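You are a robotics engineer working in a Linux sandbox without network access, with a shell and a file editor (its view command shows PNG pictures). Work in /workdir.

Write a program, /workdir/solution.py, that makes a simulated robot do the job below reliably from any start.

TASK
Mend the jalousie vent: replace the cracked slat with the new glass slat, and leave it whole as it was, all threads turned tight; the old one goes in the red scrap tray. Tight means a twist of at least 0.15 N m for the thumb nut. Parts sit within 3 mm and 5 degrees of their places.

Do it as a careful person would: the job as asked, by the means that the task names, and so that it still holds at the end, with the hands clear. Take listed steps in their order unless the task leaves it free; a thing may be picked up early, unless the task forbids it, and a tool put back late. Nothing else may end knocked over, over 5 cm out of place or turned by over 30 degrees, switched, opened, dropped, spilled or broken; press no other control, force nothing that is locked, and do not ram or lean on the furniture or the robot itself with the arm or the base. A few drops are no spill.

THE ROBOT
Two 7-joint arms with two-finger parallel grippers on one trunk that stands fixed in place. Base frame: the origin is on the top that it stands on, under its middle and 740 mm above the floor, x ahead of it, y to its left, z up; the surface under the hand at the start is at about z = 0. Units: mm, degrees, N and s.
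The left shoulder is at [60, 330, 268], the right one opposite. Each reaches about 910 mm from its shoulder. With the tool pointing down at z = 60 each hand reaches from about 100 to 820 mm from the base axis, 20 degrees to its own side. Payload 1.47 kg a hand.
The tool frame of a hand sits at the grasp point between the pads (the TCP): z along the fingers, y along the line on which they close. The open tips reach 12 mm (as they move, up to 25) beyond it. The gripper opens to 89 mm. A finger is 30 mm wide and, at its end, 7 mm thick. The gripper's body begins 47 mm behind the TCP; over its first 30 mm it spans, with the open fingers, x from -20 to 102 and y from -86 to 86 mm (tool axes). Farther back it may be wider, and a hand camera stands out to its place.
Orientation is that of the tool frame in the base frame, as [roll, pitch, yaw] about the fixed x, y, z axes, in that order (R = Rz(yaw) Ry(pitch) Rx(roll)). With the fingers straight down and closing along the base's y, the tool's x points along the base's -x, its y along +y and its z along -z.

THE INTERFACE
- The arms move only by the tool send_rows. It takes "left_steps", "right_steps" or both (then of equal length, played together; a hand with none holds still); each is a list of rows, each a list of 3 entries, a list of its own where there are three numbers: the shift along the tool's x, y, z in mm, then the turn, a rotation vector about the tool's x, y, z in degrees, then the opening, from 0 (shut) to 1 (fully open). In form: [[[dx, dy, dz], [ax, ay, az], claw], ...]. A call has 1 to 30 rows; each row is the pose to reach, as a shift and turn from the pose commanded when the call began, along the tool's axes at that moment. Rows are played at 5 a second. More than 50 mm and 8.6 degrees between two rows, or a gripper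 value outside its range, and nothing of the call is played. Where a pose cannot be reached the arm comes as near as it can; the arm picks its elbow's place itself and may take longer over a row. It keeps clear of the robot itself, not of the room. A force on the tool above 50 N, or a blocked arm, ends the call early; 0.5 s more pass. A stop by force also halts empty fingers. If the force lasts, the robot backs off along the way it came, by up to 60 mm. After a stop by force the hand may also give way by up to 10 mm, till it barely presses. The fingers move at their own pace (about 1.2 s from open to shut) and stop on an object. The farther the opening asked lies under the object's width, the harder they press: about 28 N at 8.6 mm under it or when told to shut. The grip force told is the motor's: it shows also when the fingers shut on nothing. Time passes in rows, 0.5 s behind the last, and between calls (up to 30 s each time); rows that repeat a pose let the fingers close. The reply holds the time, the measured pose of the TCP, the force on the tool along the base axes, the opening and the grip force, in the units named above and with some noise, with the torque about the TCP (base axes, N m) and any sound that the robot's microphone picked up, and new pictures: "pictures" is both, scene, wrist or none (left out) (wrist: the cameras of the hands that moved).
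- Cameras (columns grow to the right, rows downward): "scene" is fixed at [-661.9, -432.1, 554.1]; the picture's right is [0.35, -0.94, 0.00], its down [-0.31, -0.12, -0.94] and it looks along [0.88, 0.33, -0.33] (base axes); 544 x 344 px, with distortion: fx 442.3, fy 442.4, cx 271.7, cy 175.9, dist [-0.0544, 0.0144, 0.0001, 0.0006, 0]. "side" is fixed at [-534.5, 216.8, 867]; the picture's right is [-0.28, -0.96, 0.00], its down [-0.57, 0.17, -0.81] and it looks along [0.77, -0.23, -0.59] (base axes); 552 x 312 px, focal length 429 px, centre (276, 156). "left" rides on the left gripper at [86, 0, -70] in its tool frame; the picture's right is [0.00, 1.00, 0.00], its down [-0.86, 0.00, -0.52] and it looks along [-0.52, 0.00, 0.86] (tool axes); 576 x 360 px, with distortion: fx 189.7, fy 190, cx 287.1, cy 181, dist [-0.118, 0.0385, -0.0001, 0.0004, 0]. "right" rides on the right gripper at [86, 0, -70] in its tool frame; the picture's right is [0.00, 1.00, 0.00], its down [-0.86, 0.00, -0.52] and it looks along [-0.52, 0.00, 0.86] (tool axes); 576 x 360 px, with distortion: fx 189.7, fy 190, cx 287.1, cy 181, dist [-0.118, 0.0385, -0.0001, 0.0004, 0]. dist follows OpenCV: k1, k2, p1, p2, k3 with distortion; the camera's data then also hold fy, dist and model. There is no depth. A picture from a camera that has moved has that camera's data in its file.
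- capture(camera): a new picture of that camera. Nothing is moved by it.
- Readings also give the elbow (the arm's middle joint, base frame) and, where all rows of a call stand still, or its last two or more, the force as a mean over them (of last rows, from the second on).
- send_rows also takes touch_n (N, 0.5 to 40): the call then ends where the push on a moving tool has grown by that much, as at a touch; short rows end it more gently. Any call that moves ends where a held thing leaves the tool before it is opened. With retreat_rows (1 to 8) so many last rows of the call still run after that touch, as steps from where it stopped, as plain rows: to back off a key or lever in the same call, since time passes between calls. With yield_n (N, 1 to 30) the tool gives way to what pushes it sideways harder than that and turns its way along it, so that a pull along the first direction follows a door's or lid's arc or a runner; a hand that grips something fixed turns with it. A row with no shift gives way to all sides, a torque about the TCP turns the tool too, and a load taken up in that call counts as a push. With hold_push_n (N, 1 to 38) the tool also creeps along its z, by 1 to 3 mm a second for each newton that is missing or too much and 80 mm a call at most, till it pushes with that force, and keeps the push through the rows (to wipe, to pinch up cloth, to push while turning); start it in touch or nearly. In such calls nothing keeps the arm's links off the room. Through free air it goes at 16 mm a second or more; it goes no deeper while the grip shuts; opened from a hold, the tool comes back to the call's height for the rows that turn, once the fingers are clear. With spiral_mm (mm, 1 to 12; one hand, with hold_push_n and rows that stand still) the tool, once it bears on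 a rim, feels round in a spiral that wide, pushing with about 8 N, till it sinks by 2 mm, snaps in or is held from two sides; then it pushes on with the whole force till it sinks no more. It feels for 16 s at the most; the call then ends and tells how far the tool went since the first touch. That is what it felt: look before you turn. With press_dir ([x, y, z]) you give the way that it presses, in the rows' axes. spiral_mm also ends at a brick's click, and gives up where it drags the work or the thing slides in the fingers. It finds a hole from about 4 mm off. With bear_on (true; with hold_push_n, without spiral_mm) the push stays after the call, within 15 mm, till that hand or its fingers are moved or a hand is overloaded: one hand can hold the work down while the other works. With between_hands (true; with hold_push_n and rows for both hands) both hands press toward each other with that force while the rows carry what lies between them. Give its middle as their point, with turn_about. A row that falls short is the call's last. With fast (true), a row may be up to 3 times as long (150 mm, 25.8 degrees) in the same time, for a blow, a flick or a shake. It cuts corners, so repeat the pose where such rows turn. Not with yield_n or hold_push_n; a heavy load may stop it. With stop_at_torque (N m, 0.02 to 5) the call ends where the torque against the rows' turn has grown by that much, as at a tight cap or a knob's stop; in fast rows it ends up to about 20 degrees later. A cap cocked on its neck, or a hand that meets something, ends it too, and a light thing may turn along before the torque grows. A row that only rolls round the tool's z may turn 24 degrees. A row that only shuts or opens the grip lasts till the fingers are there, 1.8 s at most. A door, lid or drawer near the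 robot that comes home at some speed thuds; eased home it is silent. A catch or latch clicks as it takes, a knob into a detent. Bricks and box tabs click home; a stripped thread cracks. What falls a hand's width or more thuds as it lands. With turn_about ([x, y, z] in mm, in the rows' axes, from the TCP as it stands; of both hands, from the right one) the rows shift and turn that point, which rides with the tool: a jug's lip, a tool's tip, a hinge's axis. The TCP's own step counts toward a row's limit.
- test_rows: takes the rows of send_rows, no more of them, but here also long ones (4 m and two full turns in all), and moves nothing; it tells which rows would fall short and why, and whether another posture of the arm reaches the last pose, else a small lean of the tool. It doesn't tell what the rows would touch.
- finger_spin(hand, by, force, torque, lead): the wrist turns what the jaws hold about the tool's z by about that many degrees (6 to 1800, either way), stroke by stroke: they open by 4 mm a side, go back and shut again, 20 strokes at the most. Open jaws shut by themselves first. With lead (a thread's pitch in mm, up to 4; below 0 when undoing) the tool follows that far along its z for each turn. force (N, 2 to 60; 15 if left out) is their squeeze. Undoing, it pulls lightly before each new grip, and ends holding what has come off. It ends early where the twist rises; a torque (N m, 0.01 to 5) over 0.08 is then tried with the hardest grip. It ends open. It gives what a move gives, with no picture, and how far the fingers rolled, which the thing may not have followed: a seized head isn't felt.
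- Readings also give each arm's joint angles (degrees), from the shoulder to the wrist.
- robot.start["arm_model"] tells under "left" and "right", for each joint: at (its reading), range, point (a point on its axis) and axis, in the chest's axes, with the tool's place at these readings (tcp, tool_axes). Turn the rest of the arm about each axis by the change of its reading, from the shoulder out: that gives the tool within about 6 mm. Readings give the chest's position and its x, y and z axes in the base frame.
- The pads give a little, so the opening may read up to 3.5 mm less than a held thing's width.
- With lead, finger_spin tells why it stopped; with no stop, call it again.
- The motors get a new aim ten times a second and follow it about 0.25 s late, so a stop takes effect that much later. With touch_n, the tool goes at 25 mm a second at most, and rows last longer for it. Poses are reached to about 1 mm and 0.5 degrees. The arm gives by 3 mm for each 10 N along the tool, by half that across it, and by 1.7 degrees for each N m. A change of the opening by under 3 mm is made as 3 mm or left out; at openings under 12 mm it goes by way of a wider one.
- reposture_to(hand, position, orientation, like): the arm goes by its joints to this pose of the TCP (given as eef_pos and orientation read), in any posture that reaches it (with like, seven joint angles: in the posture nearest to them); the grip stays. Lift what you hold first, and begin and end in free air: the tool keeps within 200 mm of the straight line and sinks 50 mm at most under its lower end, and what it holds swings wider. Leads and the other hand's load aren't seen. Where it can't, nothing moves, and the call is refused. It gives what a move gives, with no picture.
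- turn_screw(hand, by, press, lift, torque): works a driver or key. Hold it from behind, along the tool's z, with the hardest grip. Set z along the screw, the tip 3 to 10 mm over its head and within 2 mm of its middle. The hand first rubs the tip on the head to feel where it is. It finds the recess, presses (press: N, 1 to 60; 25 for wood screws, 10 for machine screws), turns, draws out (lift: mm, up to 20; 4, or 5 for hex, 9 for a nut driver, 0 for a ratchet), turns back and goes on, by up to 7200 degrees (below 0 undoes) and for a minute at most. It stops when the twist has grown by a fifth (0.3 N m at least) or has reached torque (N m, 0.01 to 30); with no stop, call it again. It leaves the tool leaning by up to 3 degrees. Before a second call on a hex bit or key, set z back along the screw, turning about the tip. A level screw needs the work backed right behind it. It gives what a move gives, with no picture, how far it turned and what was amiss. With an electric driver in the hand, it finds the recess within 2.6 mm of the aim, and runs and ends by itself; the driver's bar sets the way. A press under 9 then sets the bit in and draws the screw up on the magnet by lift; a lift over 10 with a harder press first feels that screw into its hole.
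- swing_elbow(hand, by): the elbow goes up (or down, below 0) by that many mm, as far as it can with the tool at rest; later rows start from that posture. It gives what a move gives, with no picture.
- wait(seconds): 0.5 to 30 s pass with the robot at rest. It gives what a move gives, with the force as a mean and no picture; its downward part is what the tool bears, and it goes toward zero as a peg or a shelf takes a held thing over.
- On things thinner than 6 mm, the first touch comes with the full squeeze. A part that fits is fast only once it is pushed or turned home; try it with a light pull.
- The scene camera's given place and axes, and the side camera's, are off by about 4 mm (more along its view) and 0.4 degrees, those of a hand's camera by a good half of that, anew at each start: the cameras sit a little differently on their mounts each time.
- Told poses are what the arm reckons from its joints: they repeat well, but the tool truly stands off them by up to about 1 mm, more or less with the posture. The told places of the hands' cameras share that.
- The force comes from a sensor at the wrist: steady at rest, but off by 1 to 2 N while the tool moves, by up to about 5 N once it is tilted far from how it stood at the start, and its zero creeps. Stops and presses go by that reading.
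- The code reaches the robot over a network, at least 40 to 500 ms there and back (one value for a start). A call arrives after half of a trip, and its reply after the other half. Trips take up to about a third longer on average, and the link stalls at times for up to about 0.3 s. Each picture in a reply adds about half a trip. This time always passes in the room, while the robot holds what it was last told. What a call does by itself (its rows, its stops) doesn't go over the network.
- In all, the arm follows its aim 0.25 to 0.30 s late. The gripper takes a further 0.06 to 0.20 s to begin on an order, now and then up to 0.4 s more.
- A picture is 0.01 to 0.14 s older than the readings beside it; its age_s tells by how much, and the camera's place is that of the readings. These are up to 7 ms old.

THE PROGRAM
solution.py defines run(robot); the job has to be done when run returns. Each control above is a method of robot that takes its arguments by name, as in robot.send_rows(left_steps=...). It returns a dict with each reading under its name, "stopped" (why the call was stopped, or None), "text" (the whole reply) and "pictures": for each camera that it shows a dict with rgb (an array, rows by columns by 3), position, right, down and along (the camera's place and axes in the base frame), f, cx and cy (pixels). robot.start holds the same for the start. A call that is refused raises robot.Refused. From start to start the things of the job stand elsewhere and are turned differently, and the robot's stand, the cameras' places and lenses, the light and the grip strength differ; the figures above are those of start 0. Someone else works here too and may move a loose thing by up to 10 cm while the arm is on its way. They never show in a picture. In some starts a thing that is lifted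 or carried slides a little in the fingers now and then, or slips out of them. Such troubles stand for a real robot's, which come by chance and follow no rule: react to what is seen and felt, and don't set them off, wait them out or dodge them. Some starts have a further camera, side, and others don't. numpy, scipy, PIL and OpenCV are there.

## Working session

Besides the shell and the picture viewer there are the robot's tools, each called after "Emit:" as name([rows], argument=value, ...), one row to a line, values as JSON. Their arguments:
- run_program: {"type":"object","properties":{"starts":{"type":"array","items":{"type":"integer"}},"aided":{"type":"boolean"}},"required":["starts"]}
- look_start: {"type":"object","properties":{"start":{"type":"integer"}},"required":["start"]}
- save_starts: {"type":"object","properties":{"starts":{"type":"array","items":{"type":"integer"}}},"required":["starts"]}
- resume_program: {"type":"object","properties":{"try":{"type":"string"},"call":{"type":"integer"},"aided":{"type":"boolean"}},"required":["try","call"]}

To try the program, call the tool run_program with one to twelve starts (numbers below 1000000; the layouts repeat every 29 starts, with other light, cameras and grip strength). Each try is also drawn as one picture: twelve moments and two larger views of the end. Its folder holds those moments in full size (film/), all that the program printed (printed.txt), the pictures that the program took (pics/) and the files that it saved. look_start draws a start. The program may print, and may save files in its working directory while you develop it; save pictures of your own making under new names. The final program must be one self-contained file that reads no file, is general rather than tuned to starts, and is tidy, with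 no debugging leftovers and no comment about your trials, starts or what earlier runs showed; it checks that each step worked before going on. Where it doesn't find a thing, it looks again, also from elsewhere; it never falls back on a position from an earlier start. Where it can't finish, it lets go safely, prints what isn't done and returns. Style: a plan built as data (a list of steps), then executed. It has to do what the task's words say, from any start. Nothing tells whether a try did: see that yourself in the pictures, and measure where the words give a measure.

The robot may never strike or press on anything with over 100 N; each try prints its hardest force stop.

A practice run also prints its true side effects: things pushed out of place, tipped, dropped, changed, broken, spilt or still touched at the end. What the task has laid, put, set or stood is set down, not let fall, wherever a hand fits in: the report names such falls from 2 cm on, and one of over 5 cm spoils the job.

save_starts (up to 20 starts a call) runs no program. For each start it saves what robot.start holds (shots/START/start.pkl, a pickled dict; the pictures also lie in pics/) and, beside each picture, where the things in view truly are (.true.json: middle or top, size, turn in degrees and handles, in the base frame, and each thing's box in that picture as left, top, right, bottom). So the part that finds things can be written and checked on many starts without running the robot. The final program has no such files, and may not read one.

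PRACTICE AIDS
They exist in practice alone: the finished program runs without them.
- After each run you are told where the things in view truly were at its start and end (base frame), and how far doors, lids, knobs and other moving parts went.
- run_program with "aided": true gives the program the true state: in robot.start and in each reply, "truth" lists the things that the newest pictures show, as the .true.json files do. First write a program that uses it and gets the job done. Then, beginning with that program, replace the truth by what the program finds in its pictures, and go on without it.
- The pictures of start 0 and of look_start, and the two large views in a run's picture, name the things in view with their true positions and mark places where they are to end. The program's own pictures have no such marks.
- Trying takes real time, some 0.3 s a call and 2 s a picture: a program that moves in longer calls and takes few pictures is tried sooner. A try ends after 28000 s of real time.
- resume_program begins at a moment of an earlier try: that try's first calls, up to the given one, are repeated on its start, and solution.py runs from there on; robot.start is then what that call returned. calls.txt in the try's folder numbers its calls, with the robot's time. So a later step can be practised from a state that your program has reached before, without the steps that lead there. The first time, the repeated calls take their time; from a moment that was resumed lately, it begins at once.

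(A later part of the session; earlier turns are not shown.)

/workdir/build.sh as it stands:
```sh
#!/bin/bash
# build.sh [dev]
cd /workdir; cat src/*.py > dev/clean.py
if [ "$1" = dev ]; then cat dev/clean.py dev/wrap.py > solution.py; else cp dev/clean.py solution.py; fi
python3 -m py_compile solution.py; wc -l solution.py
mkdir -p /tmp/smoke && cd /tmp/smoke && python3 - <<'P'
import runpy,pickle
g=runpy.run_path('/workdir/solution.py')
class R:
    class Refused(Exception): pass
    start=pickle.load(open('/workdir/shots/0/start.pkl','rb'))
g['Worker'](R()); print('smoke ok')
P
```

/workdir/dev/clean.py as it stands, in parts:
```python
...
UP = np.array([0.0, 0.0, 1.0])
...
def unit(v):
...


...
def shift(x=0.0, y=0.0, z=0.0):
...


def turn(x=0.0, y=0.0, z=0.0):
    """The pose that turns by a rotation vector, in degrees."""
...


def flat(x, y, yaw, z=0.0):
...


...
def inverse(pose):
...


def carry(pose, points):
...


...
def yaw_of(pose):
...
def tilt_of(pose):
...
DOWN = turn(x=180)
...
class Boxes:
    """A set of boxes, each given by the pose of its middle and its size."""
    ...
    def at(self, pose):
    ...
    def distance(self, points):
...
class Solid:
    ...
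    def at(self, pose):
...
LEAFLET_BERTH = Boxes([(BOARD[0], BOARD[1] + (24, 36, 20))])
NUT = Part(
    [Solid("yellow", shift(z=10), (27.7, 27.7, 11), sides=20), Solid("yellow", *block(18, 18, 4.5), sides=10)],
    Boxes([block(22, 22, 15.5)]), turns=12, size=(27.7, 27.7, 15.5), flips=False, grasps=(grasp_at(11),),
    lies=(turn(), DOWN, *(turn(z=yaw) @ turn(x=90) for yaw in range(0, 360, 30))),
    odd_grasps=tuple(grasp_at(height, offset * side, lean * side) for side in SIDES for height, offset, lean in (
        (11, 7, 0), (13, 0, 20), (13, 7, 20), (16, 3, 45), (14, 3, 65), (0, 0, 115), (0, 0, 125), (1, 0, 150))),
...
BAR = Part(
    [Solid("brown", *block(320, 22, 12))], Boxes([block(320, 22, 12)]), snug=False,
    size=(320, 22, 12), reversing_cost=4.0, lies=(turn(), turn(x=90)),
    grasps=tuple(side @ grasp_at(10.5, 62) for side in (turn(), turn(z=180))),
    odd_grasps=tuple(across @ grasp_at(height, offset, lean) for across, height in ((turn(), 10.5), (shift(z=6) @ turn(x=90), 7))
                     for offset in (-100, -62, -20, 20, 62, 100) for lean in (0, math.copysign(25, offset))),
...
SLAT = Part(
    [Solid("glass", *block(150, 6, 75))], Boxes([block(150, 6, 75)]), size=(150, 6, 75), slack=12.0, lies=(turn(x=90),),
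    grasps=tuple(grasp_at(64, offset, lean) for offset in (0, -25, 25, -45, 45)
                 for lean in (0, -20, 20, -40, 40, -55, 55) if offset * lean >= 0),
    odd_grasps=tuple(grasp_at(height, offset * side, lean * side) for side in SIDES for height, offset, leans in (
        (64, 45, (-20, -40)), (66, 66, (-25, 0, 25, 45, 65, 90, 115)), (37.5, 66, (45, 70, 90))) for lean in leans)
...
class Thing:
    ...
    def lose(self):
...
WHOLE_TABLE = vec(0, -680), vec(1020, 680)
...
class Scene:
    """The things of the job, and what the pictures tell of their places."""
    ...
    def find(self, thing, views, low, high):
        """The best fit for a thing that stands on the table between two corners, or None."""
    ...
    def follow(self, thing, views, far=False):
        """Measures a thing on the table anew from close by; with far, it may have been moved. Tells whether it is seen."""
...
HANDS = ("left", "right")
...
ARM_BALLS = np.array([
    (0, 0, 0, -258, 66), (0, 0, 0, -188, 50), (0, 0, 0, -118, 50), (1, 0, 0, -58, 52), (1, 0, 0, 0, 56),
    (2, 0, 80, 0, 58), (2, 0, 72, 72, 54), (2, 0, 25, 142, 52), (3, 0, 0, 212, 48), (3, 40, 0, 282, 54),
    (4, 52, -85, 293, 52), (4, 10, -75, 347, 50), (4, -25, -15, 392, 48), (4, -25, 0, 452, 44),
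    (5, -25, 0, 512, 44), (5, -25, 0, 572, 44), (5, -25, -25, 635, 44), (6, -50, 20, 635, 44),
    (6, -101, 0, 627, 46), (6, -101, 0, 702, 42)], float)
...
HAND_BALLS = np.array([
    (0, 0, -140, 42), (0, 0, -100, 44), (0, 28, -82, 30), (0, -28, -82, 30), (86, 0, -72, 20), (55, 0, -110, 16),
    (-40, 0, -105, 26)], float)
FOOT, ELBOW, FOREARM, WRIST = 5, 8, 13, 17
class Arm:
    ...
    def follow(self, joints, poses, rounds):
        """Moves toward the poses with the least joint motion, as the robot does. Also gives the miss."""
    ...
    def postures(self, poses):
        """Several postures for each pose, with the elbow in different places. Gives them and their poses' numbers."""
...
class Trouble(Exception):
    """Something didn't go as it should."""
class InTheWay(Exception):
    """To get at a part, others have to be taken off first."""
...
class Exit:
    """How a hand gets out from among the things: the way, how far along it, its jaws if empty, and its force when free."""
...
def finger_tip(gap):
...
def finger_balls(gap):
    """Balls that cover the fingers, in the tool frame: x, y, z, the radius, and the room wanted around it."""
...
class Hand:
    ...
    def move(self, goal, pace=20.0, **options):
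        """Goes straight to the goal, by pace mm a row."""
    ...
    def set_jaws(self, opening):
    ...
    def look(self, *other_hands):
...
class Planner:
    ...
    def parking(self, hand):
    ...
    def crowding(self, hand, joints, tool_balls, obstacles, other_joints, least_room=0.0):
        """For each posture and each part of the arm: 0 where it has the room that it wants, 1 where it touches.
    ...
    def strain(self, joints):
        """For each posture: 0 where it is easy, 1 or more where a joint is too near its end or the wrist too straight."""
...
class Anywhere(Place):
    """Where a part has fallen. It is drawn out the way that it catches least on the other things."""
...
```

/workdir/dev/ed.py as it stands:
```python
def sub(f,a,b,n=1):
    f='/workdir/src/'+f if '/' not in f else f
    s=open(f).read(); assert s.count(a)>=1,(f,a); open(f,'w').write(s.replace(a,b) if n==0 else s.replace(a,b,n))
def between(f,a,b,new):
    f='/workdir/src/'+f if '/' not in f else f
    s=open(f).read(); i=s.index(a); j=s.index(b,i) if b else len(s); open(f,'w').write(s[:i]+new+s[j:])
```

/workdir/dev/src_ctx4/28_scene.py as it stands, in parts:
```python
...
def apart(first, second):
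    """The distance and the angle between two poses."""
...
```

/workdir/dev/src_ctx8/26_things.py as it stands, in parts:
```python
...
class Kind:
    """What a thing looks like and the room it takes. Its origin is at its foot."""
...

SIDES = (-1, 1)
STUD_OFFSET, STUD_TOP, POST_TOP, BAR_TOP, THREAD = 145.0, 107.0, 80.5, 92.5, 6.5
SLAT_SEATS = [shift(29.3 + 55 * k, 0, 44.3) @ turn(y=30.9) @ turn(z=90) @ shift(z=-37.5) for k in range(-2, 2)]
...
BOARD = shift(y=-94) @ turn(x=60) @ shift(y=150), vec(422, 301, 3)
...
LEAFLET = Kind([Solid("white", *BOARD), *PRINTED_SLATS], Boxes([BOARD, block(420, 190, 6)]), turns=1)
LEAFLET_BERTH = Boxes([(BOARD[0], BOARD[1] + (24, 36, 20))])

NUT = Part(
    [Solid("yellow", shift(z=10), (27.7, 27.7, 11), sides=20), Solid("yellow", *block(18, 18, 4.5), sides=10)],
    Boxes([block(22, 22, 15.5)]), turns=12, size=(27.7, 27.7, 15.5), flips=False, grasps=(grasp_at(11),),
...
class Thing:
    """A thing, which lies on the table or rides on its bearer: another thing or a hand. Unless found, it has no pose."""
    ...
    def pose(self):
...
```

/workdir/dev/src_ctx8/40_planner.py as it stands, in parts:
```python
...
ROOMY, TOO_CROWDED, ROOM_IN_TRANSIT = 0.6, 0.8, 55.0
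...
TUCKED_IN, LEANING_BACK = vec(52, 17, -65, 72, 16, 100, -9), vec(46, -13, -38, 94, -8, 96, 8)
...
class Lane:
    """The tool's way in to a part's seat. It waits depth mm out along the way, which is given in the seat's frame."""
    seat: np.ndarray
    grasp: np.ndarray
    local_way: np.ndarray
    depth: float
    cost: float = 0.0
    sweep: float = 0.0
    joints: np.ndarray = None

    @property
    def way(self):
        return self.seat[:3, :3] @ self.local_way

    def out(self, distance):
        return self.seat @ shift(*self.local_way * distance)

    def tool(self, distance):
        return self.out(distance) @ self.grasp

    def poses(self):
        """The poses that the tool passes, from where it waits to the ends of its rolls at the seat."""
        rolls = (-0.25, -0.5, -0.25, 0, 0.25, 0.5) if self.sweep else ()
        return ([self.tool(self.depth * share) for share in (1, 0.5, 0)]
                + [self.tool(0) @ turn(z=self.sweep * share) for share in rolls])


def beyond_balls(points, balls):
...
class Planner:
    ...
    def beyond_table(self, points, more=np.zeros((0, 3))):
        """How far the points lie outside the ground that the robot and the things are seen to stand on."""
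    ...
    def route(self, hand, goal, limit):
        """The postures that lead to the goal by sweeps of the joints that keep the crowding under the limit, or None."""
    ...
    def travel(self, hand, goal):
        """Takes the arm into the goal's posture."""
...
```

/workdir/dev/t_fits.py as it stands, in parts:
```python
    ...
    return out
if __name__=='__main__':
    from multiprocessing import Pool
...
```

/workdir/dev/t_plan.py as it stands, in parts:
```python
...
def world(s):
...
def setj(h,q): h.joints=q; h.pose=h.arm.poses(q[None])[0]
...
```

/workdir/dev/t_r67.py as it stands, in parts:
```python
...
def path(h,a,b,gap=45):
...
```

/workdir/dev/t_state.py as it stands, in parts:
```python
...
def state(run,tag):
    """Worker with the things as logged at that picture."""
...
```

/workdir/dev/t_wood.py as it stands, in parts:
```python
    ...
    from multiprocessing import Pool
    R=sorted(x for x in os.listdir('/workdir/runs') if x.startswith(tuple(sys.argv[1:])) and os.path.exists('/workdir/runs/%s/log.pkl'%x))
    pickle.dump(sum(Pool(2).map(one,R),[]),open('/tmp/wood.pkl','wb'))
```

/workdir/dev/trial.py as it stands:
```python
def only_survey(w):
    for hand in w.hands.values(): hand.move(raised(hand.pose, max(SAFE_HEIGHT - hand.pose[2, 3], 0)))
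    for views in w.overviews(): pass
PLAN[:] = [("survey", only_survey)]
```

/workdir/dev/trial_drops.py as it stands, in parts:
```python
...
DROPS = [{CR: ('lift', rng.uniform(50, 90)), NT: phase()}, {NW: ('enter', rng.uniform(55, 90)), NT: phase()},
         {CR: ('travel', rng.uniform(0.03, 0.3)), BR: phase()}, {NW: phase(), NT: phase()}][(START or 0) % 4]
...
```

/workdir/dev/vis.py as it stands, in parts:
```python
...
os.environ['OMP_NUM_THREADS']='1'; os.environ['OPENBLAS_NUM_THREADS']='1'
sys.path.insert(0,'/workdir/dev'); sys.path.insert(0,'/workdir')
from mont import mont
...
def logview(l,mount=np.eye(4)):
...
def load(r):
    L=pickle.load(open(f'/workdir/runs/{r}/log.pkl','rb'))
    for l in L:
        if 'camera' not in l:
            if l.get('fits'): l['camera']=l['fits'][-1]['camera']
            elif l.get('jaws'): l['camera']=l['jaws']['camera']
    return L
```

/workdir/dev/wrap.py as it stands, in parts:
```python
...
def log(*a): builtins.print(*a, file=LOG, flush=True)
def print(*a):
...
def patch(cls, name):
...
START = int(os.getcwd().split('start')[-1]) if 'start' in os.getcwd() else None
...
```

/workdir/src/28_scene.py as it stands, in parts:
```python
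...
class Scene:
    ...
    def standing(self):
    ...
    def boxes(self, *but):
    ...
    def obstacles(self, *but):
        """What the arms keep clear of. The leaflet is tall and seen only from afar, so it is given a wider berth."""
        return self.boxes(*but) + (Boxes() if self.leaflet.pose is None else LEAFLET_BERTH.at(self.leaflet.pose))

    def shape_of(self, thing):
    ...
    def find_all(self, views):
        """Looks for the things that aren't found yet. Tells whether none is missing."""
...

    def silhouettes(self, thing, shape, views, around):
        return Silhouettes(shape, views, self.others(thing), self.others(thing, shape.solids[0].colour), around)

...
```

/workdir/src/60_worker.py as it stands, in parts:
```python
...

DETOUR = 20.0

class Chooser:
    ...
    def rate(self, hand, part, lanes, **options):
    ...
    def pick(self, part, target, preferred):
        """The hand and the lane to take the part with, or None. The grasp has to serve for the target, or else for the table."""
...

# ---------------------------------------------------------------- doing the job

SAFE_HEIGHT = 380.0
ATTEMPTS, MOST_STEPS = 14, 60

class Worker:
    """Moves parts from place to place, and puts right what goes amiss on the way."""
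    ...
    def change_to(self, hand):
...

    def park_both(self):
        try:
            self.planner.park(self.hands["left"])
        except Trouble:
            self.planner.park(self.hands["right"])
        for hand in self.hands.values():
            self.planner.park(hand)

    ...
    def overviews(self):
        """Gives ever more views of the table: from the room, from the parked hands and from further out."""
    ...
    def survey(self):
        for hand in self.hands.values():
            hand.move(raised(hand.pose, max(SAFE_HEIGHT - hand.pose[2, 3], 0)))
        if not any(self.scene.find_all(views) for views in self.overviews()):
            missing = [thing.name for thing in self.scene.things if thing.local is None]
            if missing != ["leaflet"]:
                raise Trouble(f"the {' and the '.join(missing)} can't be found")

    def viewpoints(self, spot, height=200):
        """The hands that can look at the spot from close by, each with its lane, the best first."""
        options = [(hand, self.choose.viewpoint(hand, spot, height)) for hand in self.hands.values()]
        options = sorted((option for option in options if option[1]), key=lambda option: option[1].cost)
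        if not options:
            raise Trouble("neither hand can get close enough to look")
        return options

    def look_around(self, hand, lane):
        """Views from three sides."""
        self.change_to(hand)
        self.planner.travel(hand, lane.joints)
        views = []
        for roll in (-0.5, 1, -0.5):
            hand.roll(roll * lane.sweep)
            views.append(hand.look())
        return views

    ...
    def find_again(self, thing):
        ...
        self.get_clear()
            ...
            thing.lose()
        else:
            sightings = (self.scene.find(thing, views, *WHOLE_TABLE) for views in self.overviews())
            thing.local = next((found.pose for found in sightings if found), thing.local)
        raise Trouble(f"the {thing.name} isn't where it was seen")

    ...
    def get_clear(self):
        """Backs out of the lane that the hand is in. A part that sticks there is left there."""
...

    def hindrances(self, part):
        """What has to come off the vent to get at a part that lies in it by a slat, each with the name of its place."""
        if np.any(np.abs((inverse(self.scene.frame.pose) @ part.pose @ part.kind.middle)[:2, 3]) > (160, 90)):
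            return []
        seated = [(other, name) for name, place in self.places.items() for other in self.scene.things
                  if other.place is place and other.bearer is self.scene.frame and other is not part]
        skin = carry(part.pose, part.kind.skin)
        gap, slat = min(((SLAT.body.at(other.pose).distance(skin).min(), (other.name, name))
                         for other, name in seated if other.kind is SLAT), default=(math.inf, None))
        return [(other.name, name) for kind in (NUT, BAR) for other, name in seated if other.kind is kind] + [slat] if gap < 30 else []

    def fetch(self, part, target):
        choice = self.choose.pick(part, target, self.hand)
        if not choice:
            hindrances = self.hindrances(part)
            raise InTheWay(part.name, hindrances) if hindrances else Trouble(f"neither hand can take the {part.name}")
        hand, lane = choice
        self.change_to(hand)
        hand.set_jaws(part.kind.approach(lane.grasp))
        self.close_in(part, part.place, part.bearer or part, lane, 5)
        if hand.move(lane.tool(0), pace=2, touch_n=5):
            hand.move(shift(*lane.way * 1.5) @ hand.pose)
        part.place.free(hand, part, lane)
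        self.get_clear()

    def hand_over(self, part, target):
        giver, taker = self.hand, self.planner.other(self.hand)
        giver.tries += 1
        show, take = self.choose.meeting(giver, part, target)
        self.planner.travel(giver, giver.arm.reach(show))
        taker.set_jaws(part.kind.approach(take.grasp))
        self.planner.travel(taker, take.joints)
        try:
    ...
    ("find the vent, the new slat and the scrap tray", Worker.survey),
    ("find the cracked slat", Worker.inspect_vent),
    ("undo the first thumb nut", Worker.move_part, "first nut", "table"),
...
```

Emit:
run_program(starts=[18,47,76], aided=true)

```text
start 18: the program ran to its end; ended at 30 s after 20 calls; force stops 0; side effects: none; picture: runs/023_start18/film.png
truly, at the start (base frame, mm): jalousie frame middle [374.0, -17.0, 53.0], turned 5.0 degrees; glass slat middle [293.0, -23.0, 44.0], turned 5.0 degrees; glass slat middle [348.0, -19.0, 44.0], turned 5.0 degrees; glass slat middle [135.0, 11.0, 48.0], turned -23.0 degrees; glass slat middle [458.0, -10.0, 44.0], turned 5.0 degrees; keeper bar middle [374.0, -17.0, 87.0], turned 5.0 degrees; thumb nut middle [229.0, -28.0, 100.0], turned 5.0 degrees; cracked slat middle [403.0, -15.0, 44.0], turned 5.0 degrees; red scrap tray top [784.0, 128.0, 4.0], turned -9.0 degrees; leaflet middle [431.0, 112.0, 128.0], turned -165.0 degrees; slat holder middle [135.0, 11.0, 17.0], turned -23.0 degrees; scrap tray middle [784.0, 128.0, 18.0], turned -9.0 degrees
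truly, at the end (base frame, mm): jalousie frame middle [374.0, -17.0, 53.0], turned 5.0 degrees; glass slat middle [293.0, -23.0, 44.0], turned 5.0 degrees; glass slat middle [348.0, -19.0, 44.0], turned 5.0 degrees; glass slat middle [135.0, 11.0, 48.0], turned -23.0 degrees; glass slat middle [458.0, -10.0, 44.0], turned 5.0 degrees; keeper bar middle [374.0, -17.0, 87.0], turned 5.0 degrees; thumb nut middle [229.0, -28.0, 100.0], turned 5.0 degrees; thumb nut middle [518.0, -6.0, 100.0], turned 4.0 degrees; cracked slat middle [403.0, -15.0, 44.0], turned 5.0 degrees; red scrap tray top [784.0, 128.0, 4.0], turned -9.0 degrees; leaflet middle [431.0, 112.0, 128.0], turned -165.0 degrees

start 47: the program ran to its end; ended at 31 s after 20 calls; force stops 0; side effects: none; picture: runs/023_start47/film.png
truly, at the start (base frame, mm): jalousie frame middle [374.0, -17.0, 53.0], turned 5.0 degrees; glass slat middle [293.0, -23.0, 44.0], turned 5.0 degrees; glass slat middle [348.0, -19.0, 44.0], turned 5.0 degrees; glass slat middle [135.0, 11.0, 48.0], turned -23.0 degrees; glass slat middle [458.0, -10.0, 44.0], turned 5.0 degrees; keeper bar middle [374.0, -17.0, 87.0], turned 5.0 degrees; thumb nut middle [229.0, -28.0, 100.0], turned 5.0 degrees; thumb nut middle [518.0, -5.0, 100.0], turned 4.0 degrees; cracked slat middle [403.0, -15.0, 44.0], turned 5.0 degrees; red scrap tray top [784.0, 128.0, 4.0], turned -9.0 degrees; leaflet middle [431.0, 112.0, 128.0], turned -165.0 degrees; slat holder middle [135.0, 11.0, 17.0], turned -23.0 degrees
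truly, at the end (base frame, mm): jalousie frame middle [374.0, -17.0, 53.0], turned 5.0 degrees; glass slat middle [293.0, -23.0, 44.0], turned 5.0 degrees; glass slat middle [348.0, -19.0, 44.0], turned 5.0 degrees; glass slat middle [135.0, 11.0, 48.0], turned -23.0 degrees; glass slat middle [458.0, -10.0, 44.0], turned 5.0 degrees; keeper bar middle [374.0, -17.0, 87.0], turned 5.0 degrees; thumb nut middle [229.0, -28.0, 100.0], turned 5.0 degrees; thumb nut middle [518.0, -5.0, 100.0], turned 4.0 degrees; cracked slat middle [403.0, -15.0, 44.0], turned 5.0 degrees; red scrap tray top [784.0, 128.0, 4.0], turned -9.0 degrees; leaflet middle [431.0, 112.0, 128.0], turned -165.0 degrees

start 76: the program ran to its end; ended at 32 s after 20 calls; force stops 0; side effects: none; picture: runs/023_start76/film.png
truly, at the start (base frame, mm): jalousie frame middle [374.0, -17.0, 53.0], turned 5.0 degrees; glass slat middle [293.0, -23.0, 44.0], turned 5.0 degrees; glass slat middle [348.0, -19.0, 44.0], turned 5.0 degrees; glass slat middle [135.0, 11.0, 48.0], turned -23.0 degrees; glass slat middle [458.0, -10.0, 44.0], turned 5.0 degrees; keeper bar middle [374.0, -17.0, 87.0], turned 5.0 degrees; thumb nut middle [229.0, -28.0, 100.0], turned 5.0 degrees; thumb nut middle [518.0, -5.0, 100.0], turned 4.0 degrees; cracked slat middle [403.0, -15.0, 44.0], turned 5.0 degrees; red scrap tray top [784.0, 128.0, 4.0], turned -9.0 degrees; leaflet middle [431.0, 112.0, 128.0], turned -165.0 degrees; slat holder middle [135.0, 11.0, 17.0], turned -23.0 degrees
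truly, at the end (base frame, mm): jalousie frame middle [374.0, -17.0, 53.0], turned 5.0 degrees; glass slat middle [293.0, -23.0, 44.0], turned 5.0 degrees; glass slat middle [348.0, -19.0, 44.0], turned 5.0 degrees; glass slat middle [135.0, 11.0, 48.0], turned -23.0 degrees; glass slat middle [458.0, -10.0, 44.0], turned 5.0 degrees; keeper bar middle [374.0, -17.0, 87.0], turned 5.0 degrees; thumb nut middle [229.0, -28.0, 100.0], turned 5.0 degrees; thumb nut middle [518.0, -5.0, 100.0], turned 4.0 degrees; cracked slat middle [403.0, -15.0, 44.0], turned 5.0 degrees; red scrap tray top [784.0, 128.0, 4.0], turned -9.0 degrees; leaflet middle [431.0, 112.0, 128.0], turned -165.0 degrees
```

```bash
cd /workdir && rm -f dev/trial.py
python3 - <<'P'
import sys; sys.path.insert(0,'dev')
from ed import *
sub('26_things.py','''LEAFLET_BERTH = Boxes([(BOARD[0], BOARD[1] + (24, 36, 20))])
''','''LEAFLET_BERTH = Boxes([(BOARD[0], BOARD[1] + (24, 36, 20))])
TOPPLED = 75.0
TOPPLED_LEAFLET = Kind([solid.at(tipped(TOPPLED)) for solid in LEAFLET.solids], LEAFLET.body.at(tipped(TOPPLED)), turns=1)
''')
sub('26_things.py','''SIDES = (-1, 1)
''','''def tipped(angle):
    """The leaflet's pose when it is tipped back over the rear edge of its foot."""
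    return shift(y=95) @ turn(x=-angle) @ shift(y=-95)


SIDES = (-1, 1)
''')
P
cat > /tmp/t18.py <<'P'
import sys; sys.path.insert(0,'/workdir/dev')
from vis import *
from PIL import Image
def one(r):
    L=load(r); room=sum(l['cam'] not in HANDS for l in L[:3]); sc=Scene(); V=[logview(l) for l in L[:room+4]]
    o=r+' '
    for th in (sc.frame,sc.tray):
        f=sc.find(th,V,*WHOLE_TABLE)
        if f: th.local=f.pose
        if '023' in r: o+='%s %s s%.2f n%d|'%(th.name[:4],np.round(np.r_[f.pose[:2,3],yaw_of(f.pose)]),f.support,f.agreeing) if f else 'None|'
    for th in (sc.leaflet,Thing('t',TOPPLED_LEAFLET)):
        f=sc.find(th,V,*WHOLE_TABLE)
        o+=' %s s%.2f n%d|'%(np.round(np.r_[f.pose[:2,3],yaw_of(f.pose)]) if '023' in r else '',f.support,f.agreeing) if f else ' None|'
    return o
if __name__=='__main__':
    from multiprocessing import Pool
    R=sorted(x for x in os.listdir('/workdir/runs') if x.startswith(tuple(sys.argv[1:])) and os.path.exists('/workdir/runs/%s/log.pkl'%x))
    for o in Pool(2).imap(one,R): print(o,flush=True)
P
python3 /tmp/t18.py 023 021 022; python3 dev/pics.py 023_start47 2>/dev/null; python3 - <<'P'
import sys; sys.path.insert(0,'/workdir/dev')
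from vis import *
from PIL import Image
L=load('023_start47'); W=Image.new('RGB',(1152,1440))
for k,l in enumerate(L[:8]): W.paste(Image.fromarray(l['pic']['rgb']),((k%2)*576,(k//2)*360))
W.resize((864,1080)).save('/workdir/view/m.png')
P
```

```text
multiprocessing.pool.RemoteTraceback: 
"""
Traceback (most recent call last):
  File "/tmp/t18.py", line 11, in one
    for th in (sc.leaflet,Thing('t',TOPPLED_LEAFLET)):
                                    ^^^^^^^^^^^^^^^
NameError: name 'TOPPLED_LEAFLET' is not defined
"""

The above exception was the direct cause of the following exception:

Traceback (most recent call last):
  File "/tmp/t18.py", line 18, in <module>
    for o in Pool(2).imap(one,R): print(o,flush=True)
             ~~~~~~~~~~~~^^^^^^^
NameError: name 'TOPPLED_LEAFLET' is not defined
```

View /workdir/view/m.png

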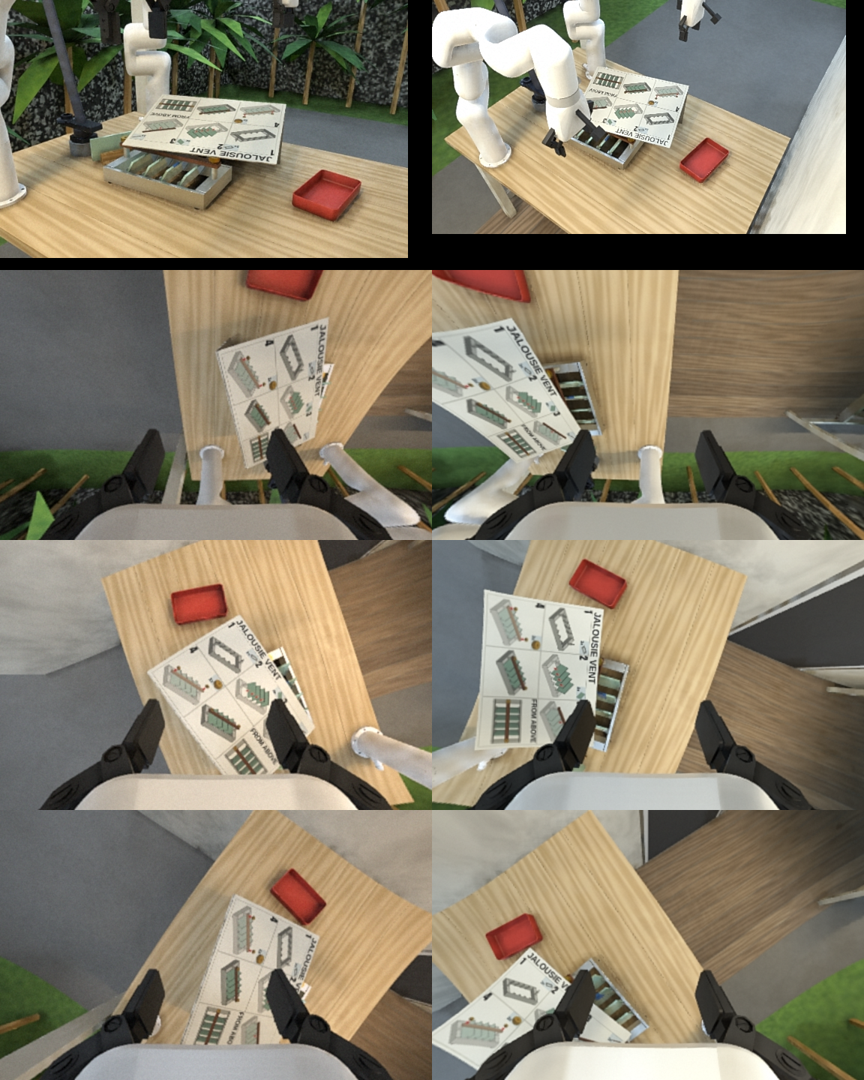

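```bash
cd /workdir && ./build.sh && head -9 dev/vis.py | cut -c1-200; python3 /tmp/t18.py 023 021 022
```

```text
1996 solution.py
smoke ok
import pickle,sys,time,glob,os,json
os.environ['OMP_NUM_THREADS']='1'; os.environ['OPENBLAS_NUM_THREADS']='1'
sys.path.insert(0,'/workdir/dev'); sys.path.insert(0,'/workdir')
from mont import mont
from lay2 import truth
exec(open('/workdir/dev/clean.py').read())
np.set_printoptions(precision=2,suppress=True,linewidth=170)
def toolpose(r,h):
    T=np.eye(4); T[:3,:3]=Rotation.from_euler('xyz',r[h+'_orientation'],degrees=True).as_matrix(); T[:3,3]=r[h+'_eef_pos']; return T
021_start117   s0.48 n1301| None|
021_start119   s0.30 n727| None|
021_start124   s0.32 n780| None|
021_start129   s0.42 n1012| None|
021_start41   s0.42 n980| None|
021_start44   s0.53 n1392| None|
021_start46   s0.37 n903| None|
021_start52   s0.40 n947| None|
021_start53   s0.41 n1113| None|
021_start56   s0.39 n952| None|
022_start130   s0.33 n906| None|
022_start131   s0.47 n1257| None|
022_start132   s0.43 n1131| None|
022_start133   s0.42 n1031| None|
022_start136   s0.25 n620| None|
022_start137   s0.32 n818| None|
022_start141   s0.38 n1006| None|
022_start142   s0.29 n718| None|
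022_start143   s0.40 n880| None|
022_start144   s0.25 n631| None|
023_start18 vent [377. -18.   5.] s0.26 n1281|scra [785. 127. 171.] s0.61 n501| None| [ 380.  298. -164.] s0.53 n1566|
023_start47 vent [377. -17.   4.] s0.25 n1189|scra [785. 126. 171.] s0.51 n420| None| [ 380.  301. -165.] s0.42 n1234|
023_start76 vent [373. -13.   5.] s0.25 n1201|scra [785. 131. 171.] s0.65 n535| None| [ 378.  305. -165.] s0.33 n950|
```

```bash
cd /workdir && python3 - <<'P'
import sys; sys.path.insert(0,'dev')
from ed import *
sub('40_planner.py','''    sweep: float = 0.0
    joints''','''    sweep: float = 0.0
    onward: tuple = ()
    joints''')
sub('40_planner.py','''        """The poses that the tool passes, from where it waits to the ends of its rolls at the seat."""''','''        """The poses that the tool passes: from where it waits to the seat, the ends of its rolls there, and any onward ones."""''')
sub('40_planner.py','''for share in rolls])
''','''for share in rolls] + list(self.onward))
''')
sub('28_scene.py','''        return self.boxes(*but) + (Boxes() if self.leaflet.pose is None else LEAFLET_BERTH.at(self.leaflet.pose))
''','''        ignored = self.leaflet.pose is None or self.leaflet in but
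        return self.boxes(*but) + (Boxes() if ignored else LEAFLET_BERTH.at(self.leaflet.pose))
''')
sub('28_scene.py','''    def silhouettes(self, thing''','''    def find_toppled_leaflet(self, views):
        found = self.leaflet.local is None and self.find(Thing("leaflet", TOPPLED_LEAFLET), views, *WHOLE_TABLE)
        if found:
            self.leaflet.local = found.pose @ tipped(TOPPLED)
        return bool(found)

    def silhouettes(self, thing''')
sub('60_worker.py','''

# ---------------------------------------------------------------- doing the job
''','''
    def either_hand(self, thing, lanes, opening):
        """The hand that follows one of the lanes to the thing best, and that lane."""
        options = [(hand, lane) for hand in self.planner.hands.values()
                   for lane in self.planner.rate(hand, lanes, opening, self.scene.obstacles(thing))]
        if not options:
            raise Trouble(f"neither hand can get at the {thing.name}")
        return min(options, key=lambda option: option[1].cost)

    def raising(self, leaflet):
        """The hand and the lane that bring the open jaws round the top edge of a toppled leaflet, and swing it up."""
        lanes = []
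        for along, skew, roll in itertools.product(range(-180, 181, 30), (25, 35), (0, 180)):
            fork = shift(along, 138) @ turn(x=90 + skew) @ turn(z=roll)
            swing = tuple(leaflet.pose @ tipped(-angle) @ BOARD[0] @ fork for angle in np.linspace(0, TOPPLED, 11))
            lanes.append(Lane(np.eye(4), leaflet.pose @ BOARD[0] @ shift(y=60) @ fork, UP, 100.0, skew / 20, onward=swing))
        return self.either_hand(leaflet, lanes, FORK)

    def drawing(self, part):
        """The hand and the lane that set the shut fingertips on a part, and draw it to where it has more room."""
        skin, others = carry(part.pose, part.kind.skin), self.scene.obstacles(part)

        def room(points):
            return np.min([others.distance(points), beyond_balls(points, self.planner.fixed), 60 - self.planner.beyond_table(points)])

        way = max((carry(turn(z=yaw), (50, 0, 0)) for yaw in range(0, 360, 20)), key=lambda way: room(skin + way) + room(skin + way / 3))
        top, axis = shift(*skin.mean(axis=0)[:2], skin[:, 2].max()), unit(np.cross(UP, way))
        tools = [top @ turn(*axis * lean) @ flat(0, 0, yaw, finger_tip(0)) @ DOWN for lean in (0, 18, 35) for yaw in range(0, 360, 30)]
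        lanes = [Lane(np.eye(4), tool, UP, 60.0, tilt_of(tool @ DOWN) / 20, onward=(shift(*way) @ tool,)) for tool in tools]
        return self.either_hand(part, lanes, 0.0)


# ---------------------------------------------------------------- doing the job
''')
sub('60_worker.py','DETOUR = 20.0','DETOUR, FORK = 20.0, 55.0')
sub('60_worker.py','''        if not any(self.scene.find_all(views) for views in self.overviews()):
''','''        if not any(self.scene.find_all(views) or self.scene.find_toppled_leaflet(views) for views in self.overviews()):
''')
sub('60_worker.py','''    def viewpoints(self, spot''','''    def raise_leaflet(self):
        """Stands the leaflet up if it has toppled over, and looks at what it has hidden."""
        leaflet = self.scene.leaflet
        if leaflet.pose is None or tilt_of(leaflet.pose) < 30:
            return
        hand, lane = self.choose.raising(leaflet)
        self.go_to(hand, lane, FORK)
        for pose in lane.poses()[1:]:
            hand.exit = Exit(-pose[:3, 2], carry(pose, (0, 0, -80)), FORK, hand.force)
            if hand.move(pose, pace=5, touch_n=10):
                raise Trouble("something is in the way")
        leaflet.local = leaflet.pose @ tipped(-TOPPLED)
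        self.get_clear()
        self.park_both()
        for thing in self.scene.standing():
            thing.lose()
        self.survey()
        if leaflet.pose is not None and tilt_of(leaflet.pose) > 30:
            raise Trouble("the leaflet doesn't stay up")

    def viewpoints(self, spot''')
sub('60_worker.py','''    def park_both(self):''','''    def go_to(self, hand, lane, opening):
        self.change_to(hand)
        hand.set_jaws(opening)
        self.planner.travel(hand, lane.joints)

    def park_both(self):''')
sub('60_worker.py','''        self.change_to(hand)
        self.planner.travel(hand, lane.joints)
        views = []
''','''        self.go_to(hand, lane, hand.opening)
        views = []
''')
sub('60_worker.py','''            sightings = (self.scene.find(thing, views, *WHOLE_TABLE) for views in self.overviews())
            thing.local = next((found.pose for found in sightings if found), thing.local)
''','''            close = self.hand.look()
            sightings = (self.scene.find(thing, [close, *views], *WHOLE_TABLE) for views in self.overviews())
            thing.local = next((found.pose for found in sightings if found and apart(found.pose, thing.pose)[0] > 8), thing.local)
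''')
between('60_worker.py','    def hindrances(self, part):','        hand, lane = choice\n','''    def hindrances(self, part):
        """What has to come off the vent to get at a part that lies by one of its slats, each with the name of its place."""
        seated = [(other, name) for name, place in self.places.items() for other in self.scene.things
                  if other.place is place and other.bearer is self.scene.frame and other is not part]
        skin = carry(part.pose, part.kind.skin)
        gap, slat = min(((SLAT.body.at(other.pose).distance(skin).min(), (other.name, name))
                         for other, name in seated if other.kind is SLAT), default=(math.inf, None))
        return [(other.name, name) for kind in (NUT, BAR) for other, name in seated if other.kind is kind] + [slat] if gap < 30 else []

    def draw_out(self, part):
        hand, lane = self.choose.drawing(part)
        self.go_to(hand, lane, 0.0)
        hand.exit = Exit(UP, hand.pose[:3, 3], 0.0, hand.force)
        part.lose()
        if hand.move(lane.tool(-20), pace=2.5, touch_n=3):
            goal = lane.onward[0] @ inverse(lane.tool(0)) @ hand.pose
            hand.move(goal, pace=4, hold_push_n=6, press_dir=(-UP @ hand.pose[:3, :3]).tolist())

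    def make_room(self, part):
        """For a part that no hand can take: one on the table is drawn into the open, and for one in the vent others make way."""
        in_vent = np.all(np.abs((inverse(self.scene.frame.pose) @ part.pose @ part.kind.middle)[:2, 3]) < (160, 90))
        if part.bearer is None and not in_vent:
            self.draw_out(part)
        elif in_vent and self.hindrances(part):
            raise InTheWay(part.name, self.hindrances(part))

    def fetch(self, part, target):
        choice = self.choose.pick(part, target, self.hand)
        if not choice:
            self.make_room(part)
            raise Trouble(f"neither hand can take the {part.name} as it lies")
''')
sub('60_worker.py','''    ("find the cracked slat", Worker''','''    ("stand the leaflet up, should it have toppled", Worker.raise_leaflet),
    ("find the cracked slat", Worker''')
P
./build.sh; cat > /tmp/t18b.py <<'P'
import sys; sys.path.insert(0,'/workdir/dev')
exec(open('/workdir/dev/t_state.py').read())
w=world(18); sc=w.scene
sc.leaflet.local=flat(380,302,-165)@tipped(75)
t=time.time(); h,l=w.choose.raising(sc.leaflet); print(h.name,l.cost,l.joints,time.time()-t)
for p in l.poses(): print(p[:3,3],p[:3,2],p[:3,0])
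for hh in w.hands.values(): setj(hh,TUCKED_IN)
h.gap=FORK; print(w.planner.route(h,l.joints,ROOMY))
for run in ('022_start142','022_start133'):
    txt=open(f'runs/{run}/log.txt').read().split('\n')
    k=[i for i,x in enumerate(txt) if 'pick' in x and 'None' in x or 'neither hand' in x or 'aside' in x][:3]; print([txt[i][:80] for i in k], k)
P
python3 /tmp/t18b.py; cat dev/t_why.py | head -30 | cut -c1-200
```

```text
2075 solution.py
smoke ok
exec(open('/workdir/dev/t_plan.py').read().split('def one')[0])
np.set_printoptions(precision=0)
def why(w,hand,part,lanes,n=3):
    pl=w.planner; lanes=[l for l in lanes if (l.seat@l.grasp)[2,2]<.1]; poses=np.array([l.poses() for l in lanes]); q,num=hand.arm.postures(poses[:,0]); ob=w.scene.boxes(part)
    if not len(q): print(hand.name,'no IK'); return
    C=[];S=[];M=[];q0=q
    for k in range(poses.shape[1]):
        q,m=hand.arm.follow(q,poses[num,k],6); C.append(pl.crowding(hand,q,finger_balls(part.kind.approach(lanes[0].grasp)),ob,pl.parking(pl.other(hand)))); S.append(pl.strain(q)); M.append(m)
    C=np.max(C,0);S=np.max(S,0);M=np.max(M,0); bad=np.maximum(np.maximum(C.max(1)/.8,S),M)
    for i in np.argsort(bad)[:n]: print(hand.name,'crowd %.2f ball %d/%d strain %.2f miss %.1f sweep %d'%(C[i].max(),C[i].argmax()+FOOT,C.shape[1]+FOOT-1,S[i],M[i],lanes[num[i]].sweep),q0[i],six_of(la
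if __name__=='__main__':
  for a in sys.argv[1:]:
    s,name=a.split(':'); w=world(int(s)); part=w.scene[name]; print(a,part.pose[:3,3])
    if name=='cracked slat':
        for n in ('first nut','second nut','keeper bar'): w.scene[n].rest(None)
    lanes=[lane for seat,cost in part.kind.either_way(part.pose) for grasp,_ in part.place.grasps(part) for lane in part.place.lanes_out(part,seat,grasp,cost)]
    for h in w.hands.values(): why(w,h,part,lanes,2)Traceback (most recent call last):
  File "/tmp/t18b.py", line 5, in <module>
    t=time.time(); h,l=w.choose.raising(sc.leaflet); print(h.name,l.cost,l.joints,time.time()-t)
                       ~~~~~~~~~~~~~~~~^^^^^^^^^^^^
  File "<string>", line 1661, in raising
  File "<string>", line 1651, in either_hand
Trouble: neither hand can get at the leaflet
```

```bash
cd /workdir && cat > /tmp/t18c.py <<'P'
import sys; sys.path.insert(0,'/workdir/dev')
exec(open('/workdir/dev/t_state.py').read())
w=world(18); sc=w.scene; pl=w.planner
sc.leaflet.local=flat(380,302,-165)@tipped(75)
w.choose.either_hand=lambda t,l,o:l
lanes=w.choose.raising(sc.leaflet); ob=sc.obstacles(sc.leaflet)
print(lanes[0].poses()[2][:3,2], lanes[0].poses()[3][:3,3],lanes[0].poses()[-1][:3,3])
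for hand in w.hands.values():
    poses=np.array([l.poses() for l in lanes]); q,num=hand.arm.postures(poses[:,0])
    if not len(q): print(hand.name,'no IK'); continue
    C=[];S=[];M=[];q0=q
    for k in range(poses.shape[1]):
        q,m=hand.arm.follow(q,poses[num,k],6); C.append(pl.crowding(hand,q,finger_balls(FORK),ob,pl.parking(pl.other(hand)))); S.append(pl.strain(q)); M.append(m)
    C,S,M=map(np.array,(C,S,M)); bad=np.maximum(np.maximum(C.max((0,2))/.8,S.max(0)),M.max(0))
    for i in np.argsort(bad)[:5]: print(hand.name,num[i],'crowd %.2f at %s of %d strain %.2f@%d miss %.1f@%d'%(C[:,i].max(),np.add(np.unravel_index(C[:,i].argmax(),C[:,i].shape),(0,FOOT)),C.shape[2]+FOOT-1,S[:,i].max(),S[:,i].argmax(),M[:,i].max(),M[:,i].argmax()),q0[i])
print(len(ARM_BALLS),len(HAND_BALLS),HAND_BALLS)
P
python3 /tmp/t18c.py
```

```text
[-0.  1. -0.] [638.  35. 108.] [567. 300. 249.]
left no IK
right 43 crowd 1.67 at [ 3 39] of 43 strain 1.05@13 miss 0.0@5 [-64.  -2.  66. 144.  70.  83. -54.]
right 43 crowd 1.67 at [ 3 39] of 43 strain 0.54@2 miss 0.0@5 [ 87.  -9. -82. 145.  64.  73. -50.]
right 43 crowd 1.67 at [ 3 39] of 43 strain 0.58@13 miss 0.0@10 [-31.  -1.  34. 144.  69.  82. -54.]
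right 43 crowd 1.67 at [ 3 39] of 43 strain 0.86@13 miss 0.0@13 [-87.  49.  94. 149.  30.  45. -26.]
right 43 crowd 1.67 at [ 3 39] of 43 strain 0.52@4 miss 0.0@10 [ 94. -65. -89. 150.   8.  40.  -9.]
20 7 [[   0.    0. -140.   42.]
 [   0.    0. -100.   44.]
 [   0.   28.  -82.   30.]
 [   0.  -28.  -82.   30.]
 [  86.    0.  -72.   20.]
 [  55.    0. -110.   16.]
 [ -40.    0. -105.   26.]]
```

```bash
cd /workdir && sed -i 's/for i in np.argsort(bad)\[:5\]/for i in [i for i in np.argsort(bad) if num[i]<12][:6]/' /tmp/t18c.py && python3 /tmp/t18c.py | head -9; grep -n "def postures" -A22 src/30_arm.py
```

```text
[-0.  1. -0.] [638.  35. 108.] [567. 300. 249.]
left no IK
right 8 crowd 1.23 at [12 18] of 43 strain 6.13@13 miss 55.4@13 [-26.  51.  44.  91.  50.  70. 147.]
right 9 crowd 1.23 at [12 18] of 43 strain 2.04@12 miss 55.4@13 [-26.  51.  44.  91.  50.  70. -33.]
right 8 crowd 1.22 at [12 18] of 43 strain 6.15@13 miss 55.5@13 [-37.  62.  62.  93.  32.  61. 156.]
right 9 crowd 1.22 at [12 18] of 43 strain 2.04@12 miss 55.5@13 [-37.  62.  62.  93.  32.  61. -24.]
right 8 crowd 1.21 at [12 18] of 43 strain 6.17@13 miss 55.7@13 [-42.  74.  74.  94.  14.  56. 167.]
right 8 crowd 1.22 at [12 18] of 43 strain 6.10@13 miss 55.7@13 [-11.  44.  23.  90.  64.  80. 141.]
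20 7 [[   0.    0. -140.   42.]
78:    def postures(self, poses):
79-        """Several postures for each pose, with the elbow in different places. Gives them and their poses' numbers."""
80-        swings = vec(-75, -50, -25, 0, 25, 50, 75)
81-        number, swing = np.repeat(np.arange(len(poses)), len(swings)), np.tile(swings, len(poses))
82-        wrist = poses[number, :3, 3] - 247 * poses[number, :3, 2] - self.shoulder
83-        joints = np.tile(vec(0, 20, 0, 105, 0, 55, 0), (len(number), 1))
84-        joints[:, 0] = self.axes[0, 2] * (np.degrees(np.arctan2(wrist[:, 1], wrist[:, 0])) + 0.7 * swing)
85-        joints[:, 2] = -self.axes[2, 2] * swing
86-        now, wanted = self.poses(joints), poses[number]
87-        roll = np.sum(np.cross(now[:, :3, 0], wanted[:, :3, 0]) * wanted[:, :3, 2], axis=1)
88-        joints[:, 6] = self.axes[6, 2] * np.degrees(np.arctan2(roll, np.sum(now[:, :3, 0] * wanted[:, :3, 0], axis=1)))
89-        joints, miss = self.follow(joints, wanted, 14)
90-        return wrap(joints[miss < 0.5]), number[miss < 0.5]
91-
92-    def reach(self, lane):
93-        """The posture at the end of a lane."""
94-        return self.follow(lane.joints[None], lane.tool(0), 12)[0][0]
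95-
96-    def balls(self, joints):
97-        links = self.links(joints)[:, self.ball_links]
98-        return (links[..., :3, :3] @ self.ball_points[..., None])[..., 0] + links[..., :3, 3]
```

```bash
cd /workdir && python3 - <<'P'
import sys; sys.path.insert(0,'dev')
from ed import *
between('60_worker.py','        for along, skew, roll in itertools.product(range(-180, 181, 30), (25, 35), (0, 180)):','        return self.either_hand(leaflet, lanes, FORK)','''        for along, skew, roll in itertools.product(range(-180, 181, 15), (-30, 0, 30), (0, 180)):
            def fork(share, back=0.0):
                edge = leaflet.pose @ tipped(-TOPPLED * share) @ BOARD[0] @ shift(along, 138 + back)
                return edge @ turn(x=120 + (skew - 30) * share) @ turn(z=roll)

            lanes.append(Lane(np.eye(4), fork(0, back=60), UP, 100.0, onward=tuple(map(fork, np.linspace(0, 1, 11)))))
''')
P
./build.sh; python3 /tmp/t18b.py
```

```text
2077 solution.py
smoke ok
right 0.19587442793182364 [ 32.  42. -36.  93.  89. 103. -44.] 0.5038032531738281
[580. -40. 192.] [-0.  1. -0.] [1. 0. 0.]
[580. -40. 142.] [-0.  1. -0.] [1. 0. 0.]
[580. -40.  92.] [-0.  1. -0.] [1. 0. 0.]
[565.  16. 108.] [-0.  1. -0.] [1. 0. 0.]
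[561.  31. 137.] [-0.  1. -0.] [1. 0. 0.]
[556.  51. 164.] [-0.  1. -0.] [1. 0. 0.]
[550.  73. 188.] [-0.  1. -0.] [1. 0. 0.]
[543.  98. 208.] [-0.  1. -0.] [1. 0. 0.]
[536. 125. 225.] [-0.  1. -0.] [1. 0. 0.]
[528. 155. 238.] [-0.  1. -0.] [1. 0. 0.]
[520. 185. 248.] [-0.  1. -0.] [1. 0. 0.]
[511. 217. 253.] [-0.  1. -0.] [1. 0. 0.]
[503. 249. 253.] [-0.  1. -0.] [1. 0. 0.]
[494. 281. 249.] [-0.  1. -0.] [1. 0. 0.]
[array([ 32.,  42., -36.,  93.,  89., 103., -44.])]
['   pick None', '   pick None', '## lay the slat 4 aside'] [498, 499, 500]
['   pick None', '   pick None', '## lay the slat 4 aside'] [273, 274, 275]
```

```bash
cd /workdir && python3 - <<'P'
import sys; sys.path.insert(0,'dev')
from ed import *
sub('60_worker.py','''            lanes.append(Lane(np.eye(4), fork(0, back=60), UP, 100.0, onward=tuple(map(fork, np.linspace(0, 1, 11)))))''','''            swing = tuple(map(fork, np.linspace(0, 1, 11)))
            lanes.append(Lane(np.eye(4), fork(0, back=60), UP, 100.0, abs(abs(along) - 150) / 100, onward=swing))''')
P
./build.sh; grep -n -B3 "pick None" runs/022_start142/log.txt | grep lost | head -2 | cut -c1-150;  grep -n -B3 "pick None" runs/022_start133/log.txt | grep lost | head -4 | cut -c1-150
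```

```text
2078 solution.py
smoke ok
498-   lost@537 keeper bar [525.1 -84.3 12.2 46.0] s0.77 n659 f0.82 a3549 err[-1.9 -0.3 1.2 -0.0] tilt90/88
557-   lost@600 keeper bar [525.9 -84.6 10.5 46.0] s0.73 n722 f0.92 a4368 err[-1.1 -0.6 -0.5 -0.0] tilt90/91
273-   lost@274 new slat [431.1 -323.9 35.8 67.3] s0.37 n136 f0.85 a5684 err[0.1 1.1 7.8 0.3] tilt44/45
420-   lost@428 slat 4 [380.6 -460.6 3.5 157.7] s0.81 n549 f0.73 a7146 err[-1.4 -0.6 0.5 -0.3] tilt90/95
438-   lost@448 slat 4 [381.0 -461.1 3.1 -22.6] s0.89 n285 f0.99 a8856 err[-1.0 -1.1 0.1 -0.6] tilt90/90
457-   lost@469 slat 4 [381.1 -460.5 5.2 157.5] s0.71 n433 f0.81 a7117 err[-0.9 -0.5 2.2 -0.5] tilt90/90
```

```bash
cd /workdir && cat > /tmp/tdraw.py <<'P'
import sys; sys.path.insert(0,'/workdir/dev')
exec(open('/workdir/dev/t_state.py').read())
for run,tag,name in (('022_start142',600,'keeper bar'),('022_start133',448,'slat 4')):
    w,l=state(run,tag); part=w.scene[name]
    L=pickle.load(open(f'runs/{run}/log.pkl','rb'))
    if part.pose is None:
        k=[i for i,x in enumerate(L) if x['tag']==str(tag)][0]
        for x in L[k:]:
            loc=[t for t in x.get('things',[]) if t[0]==name]
            if loc and loc[0][1] is not None and loc[0][2] is None: part.local=loc[0][1]; break
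    part.place=Anywhere(w.scene)
    print(run,part.pose[:3,3],w.scene.boxes(part).distance(carry(part.pose,part.kind.skin)).min())
    t=time.time(); h,ln=w.choose.drawing(part); print(h.name,ln.cost,ln.tool(0)[:3,3],tilt_of(ln.tool(0)@DOWN),(ln.onward[0]-ln.tool(0))[:3,3],time.time()-t)
    part.local=ln.onward[0]@inverse(ln.tool(0))@part.local
    print(w.scene.boxes(part).distance(carry(part.pose,part.kind.skin)).min(), w.choose.pick(part,w.table,w.hand) is not None)
P
python3 /tmp/tdraw.py; sed -n 70,125p dev/wrap.py | cut -c1-170 | grep -n "patch\|def run\|trial"
```

```text
022_start142 [522. -80.  11.] 6.827978290676108
right 0.916658306284662 [532. -90.  45.] 18.00000000000001 [ 38. -32.   0.] 0.18275785446166992
56.62326546661101 True
022_start133 [ 395. -426.    3.] 16.468416462456837
right 1.878259654164902 [ 381. -461.   32.] 0.0 [-47. -17.   0.] 0.10840201377868652
50.725780265196725 True
1:@patch(Scene, 'find')
6:@patch(Scene, 'taped_slat')
11:@patch(Scene, 'follow_in_jaws')
16:@patch(Scene, 'find_lost')
22:@patch(Chooser, 'pick')
28:@patch(Chooser, 'put')
32:@patch(Worker, '__init__')
35:if os.path.exists('/workdir/dev/trial.py'): exec(open('/workdir/dev/trial.py').read())
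37:def run(robot):
```

```bash
cd /workdir && cp dev/trial_drops.py dev/trial.py && cat >> dev/trial.py <<'P'
if START % 29 == 18: DROPS.clear()
PRETEND = {145: ['keeper bar'], 146: ['first nut'], 147: ['keeper bar'], 148: ['second nut']}.get(START, [])
@patch(Chooser, 'pick')
def _(real, ch, part, *a):
    if part.name in PRETEND and part.bearer is None:
        PRETEND.remove(part.name); log('## PRETEND unpickable'); return None
    return real(ch, part, *a)
P
./build.sh dev; cp -r src dev/src_ctx9a
```

```text
2189 solution.py
Traceback (most recent call last):
  File "<stdin>", line 2, in <module>
  File "<frozen runpy>", line 294, in run_path
  File "<frozen runpy>", line 98, in _run_module_code
  File "<frozen runpy>", line 88, in _run_code
  File "/workdir/solution.py", line 2182, in <module>
    if os.path.exists('/workdir/dev/trial.py'): exec(open('/workdir/dev/trial.py').read())
                                                ~~~~^^^^^^^^^^^^^^^^^^^^^^^^^^^^^^^^^^^^^^
  File "<string>", line 38, in <module>
TypeError: unsupported operand type(s) for %: 'NoneType' and 'int'
```

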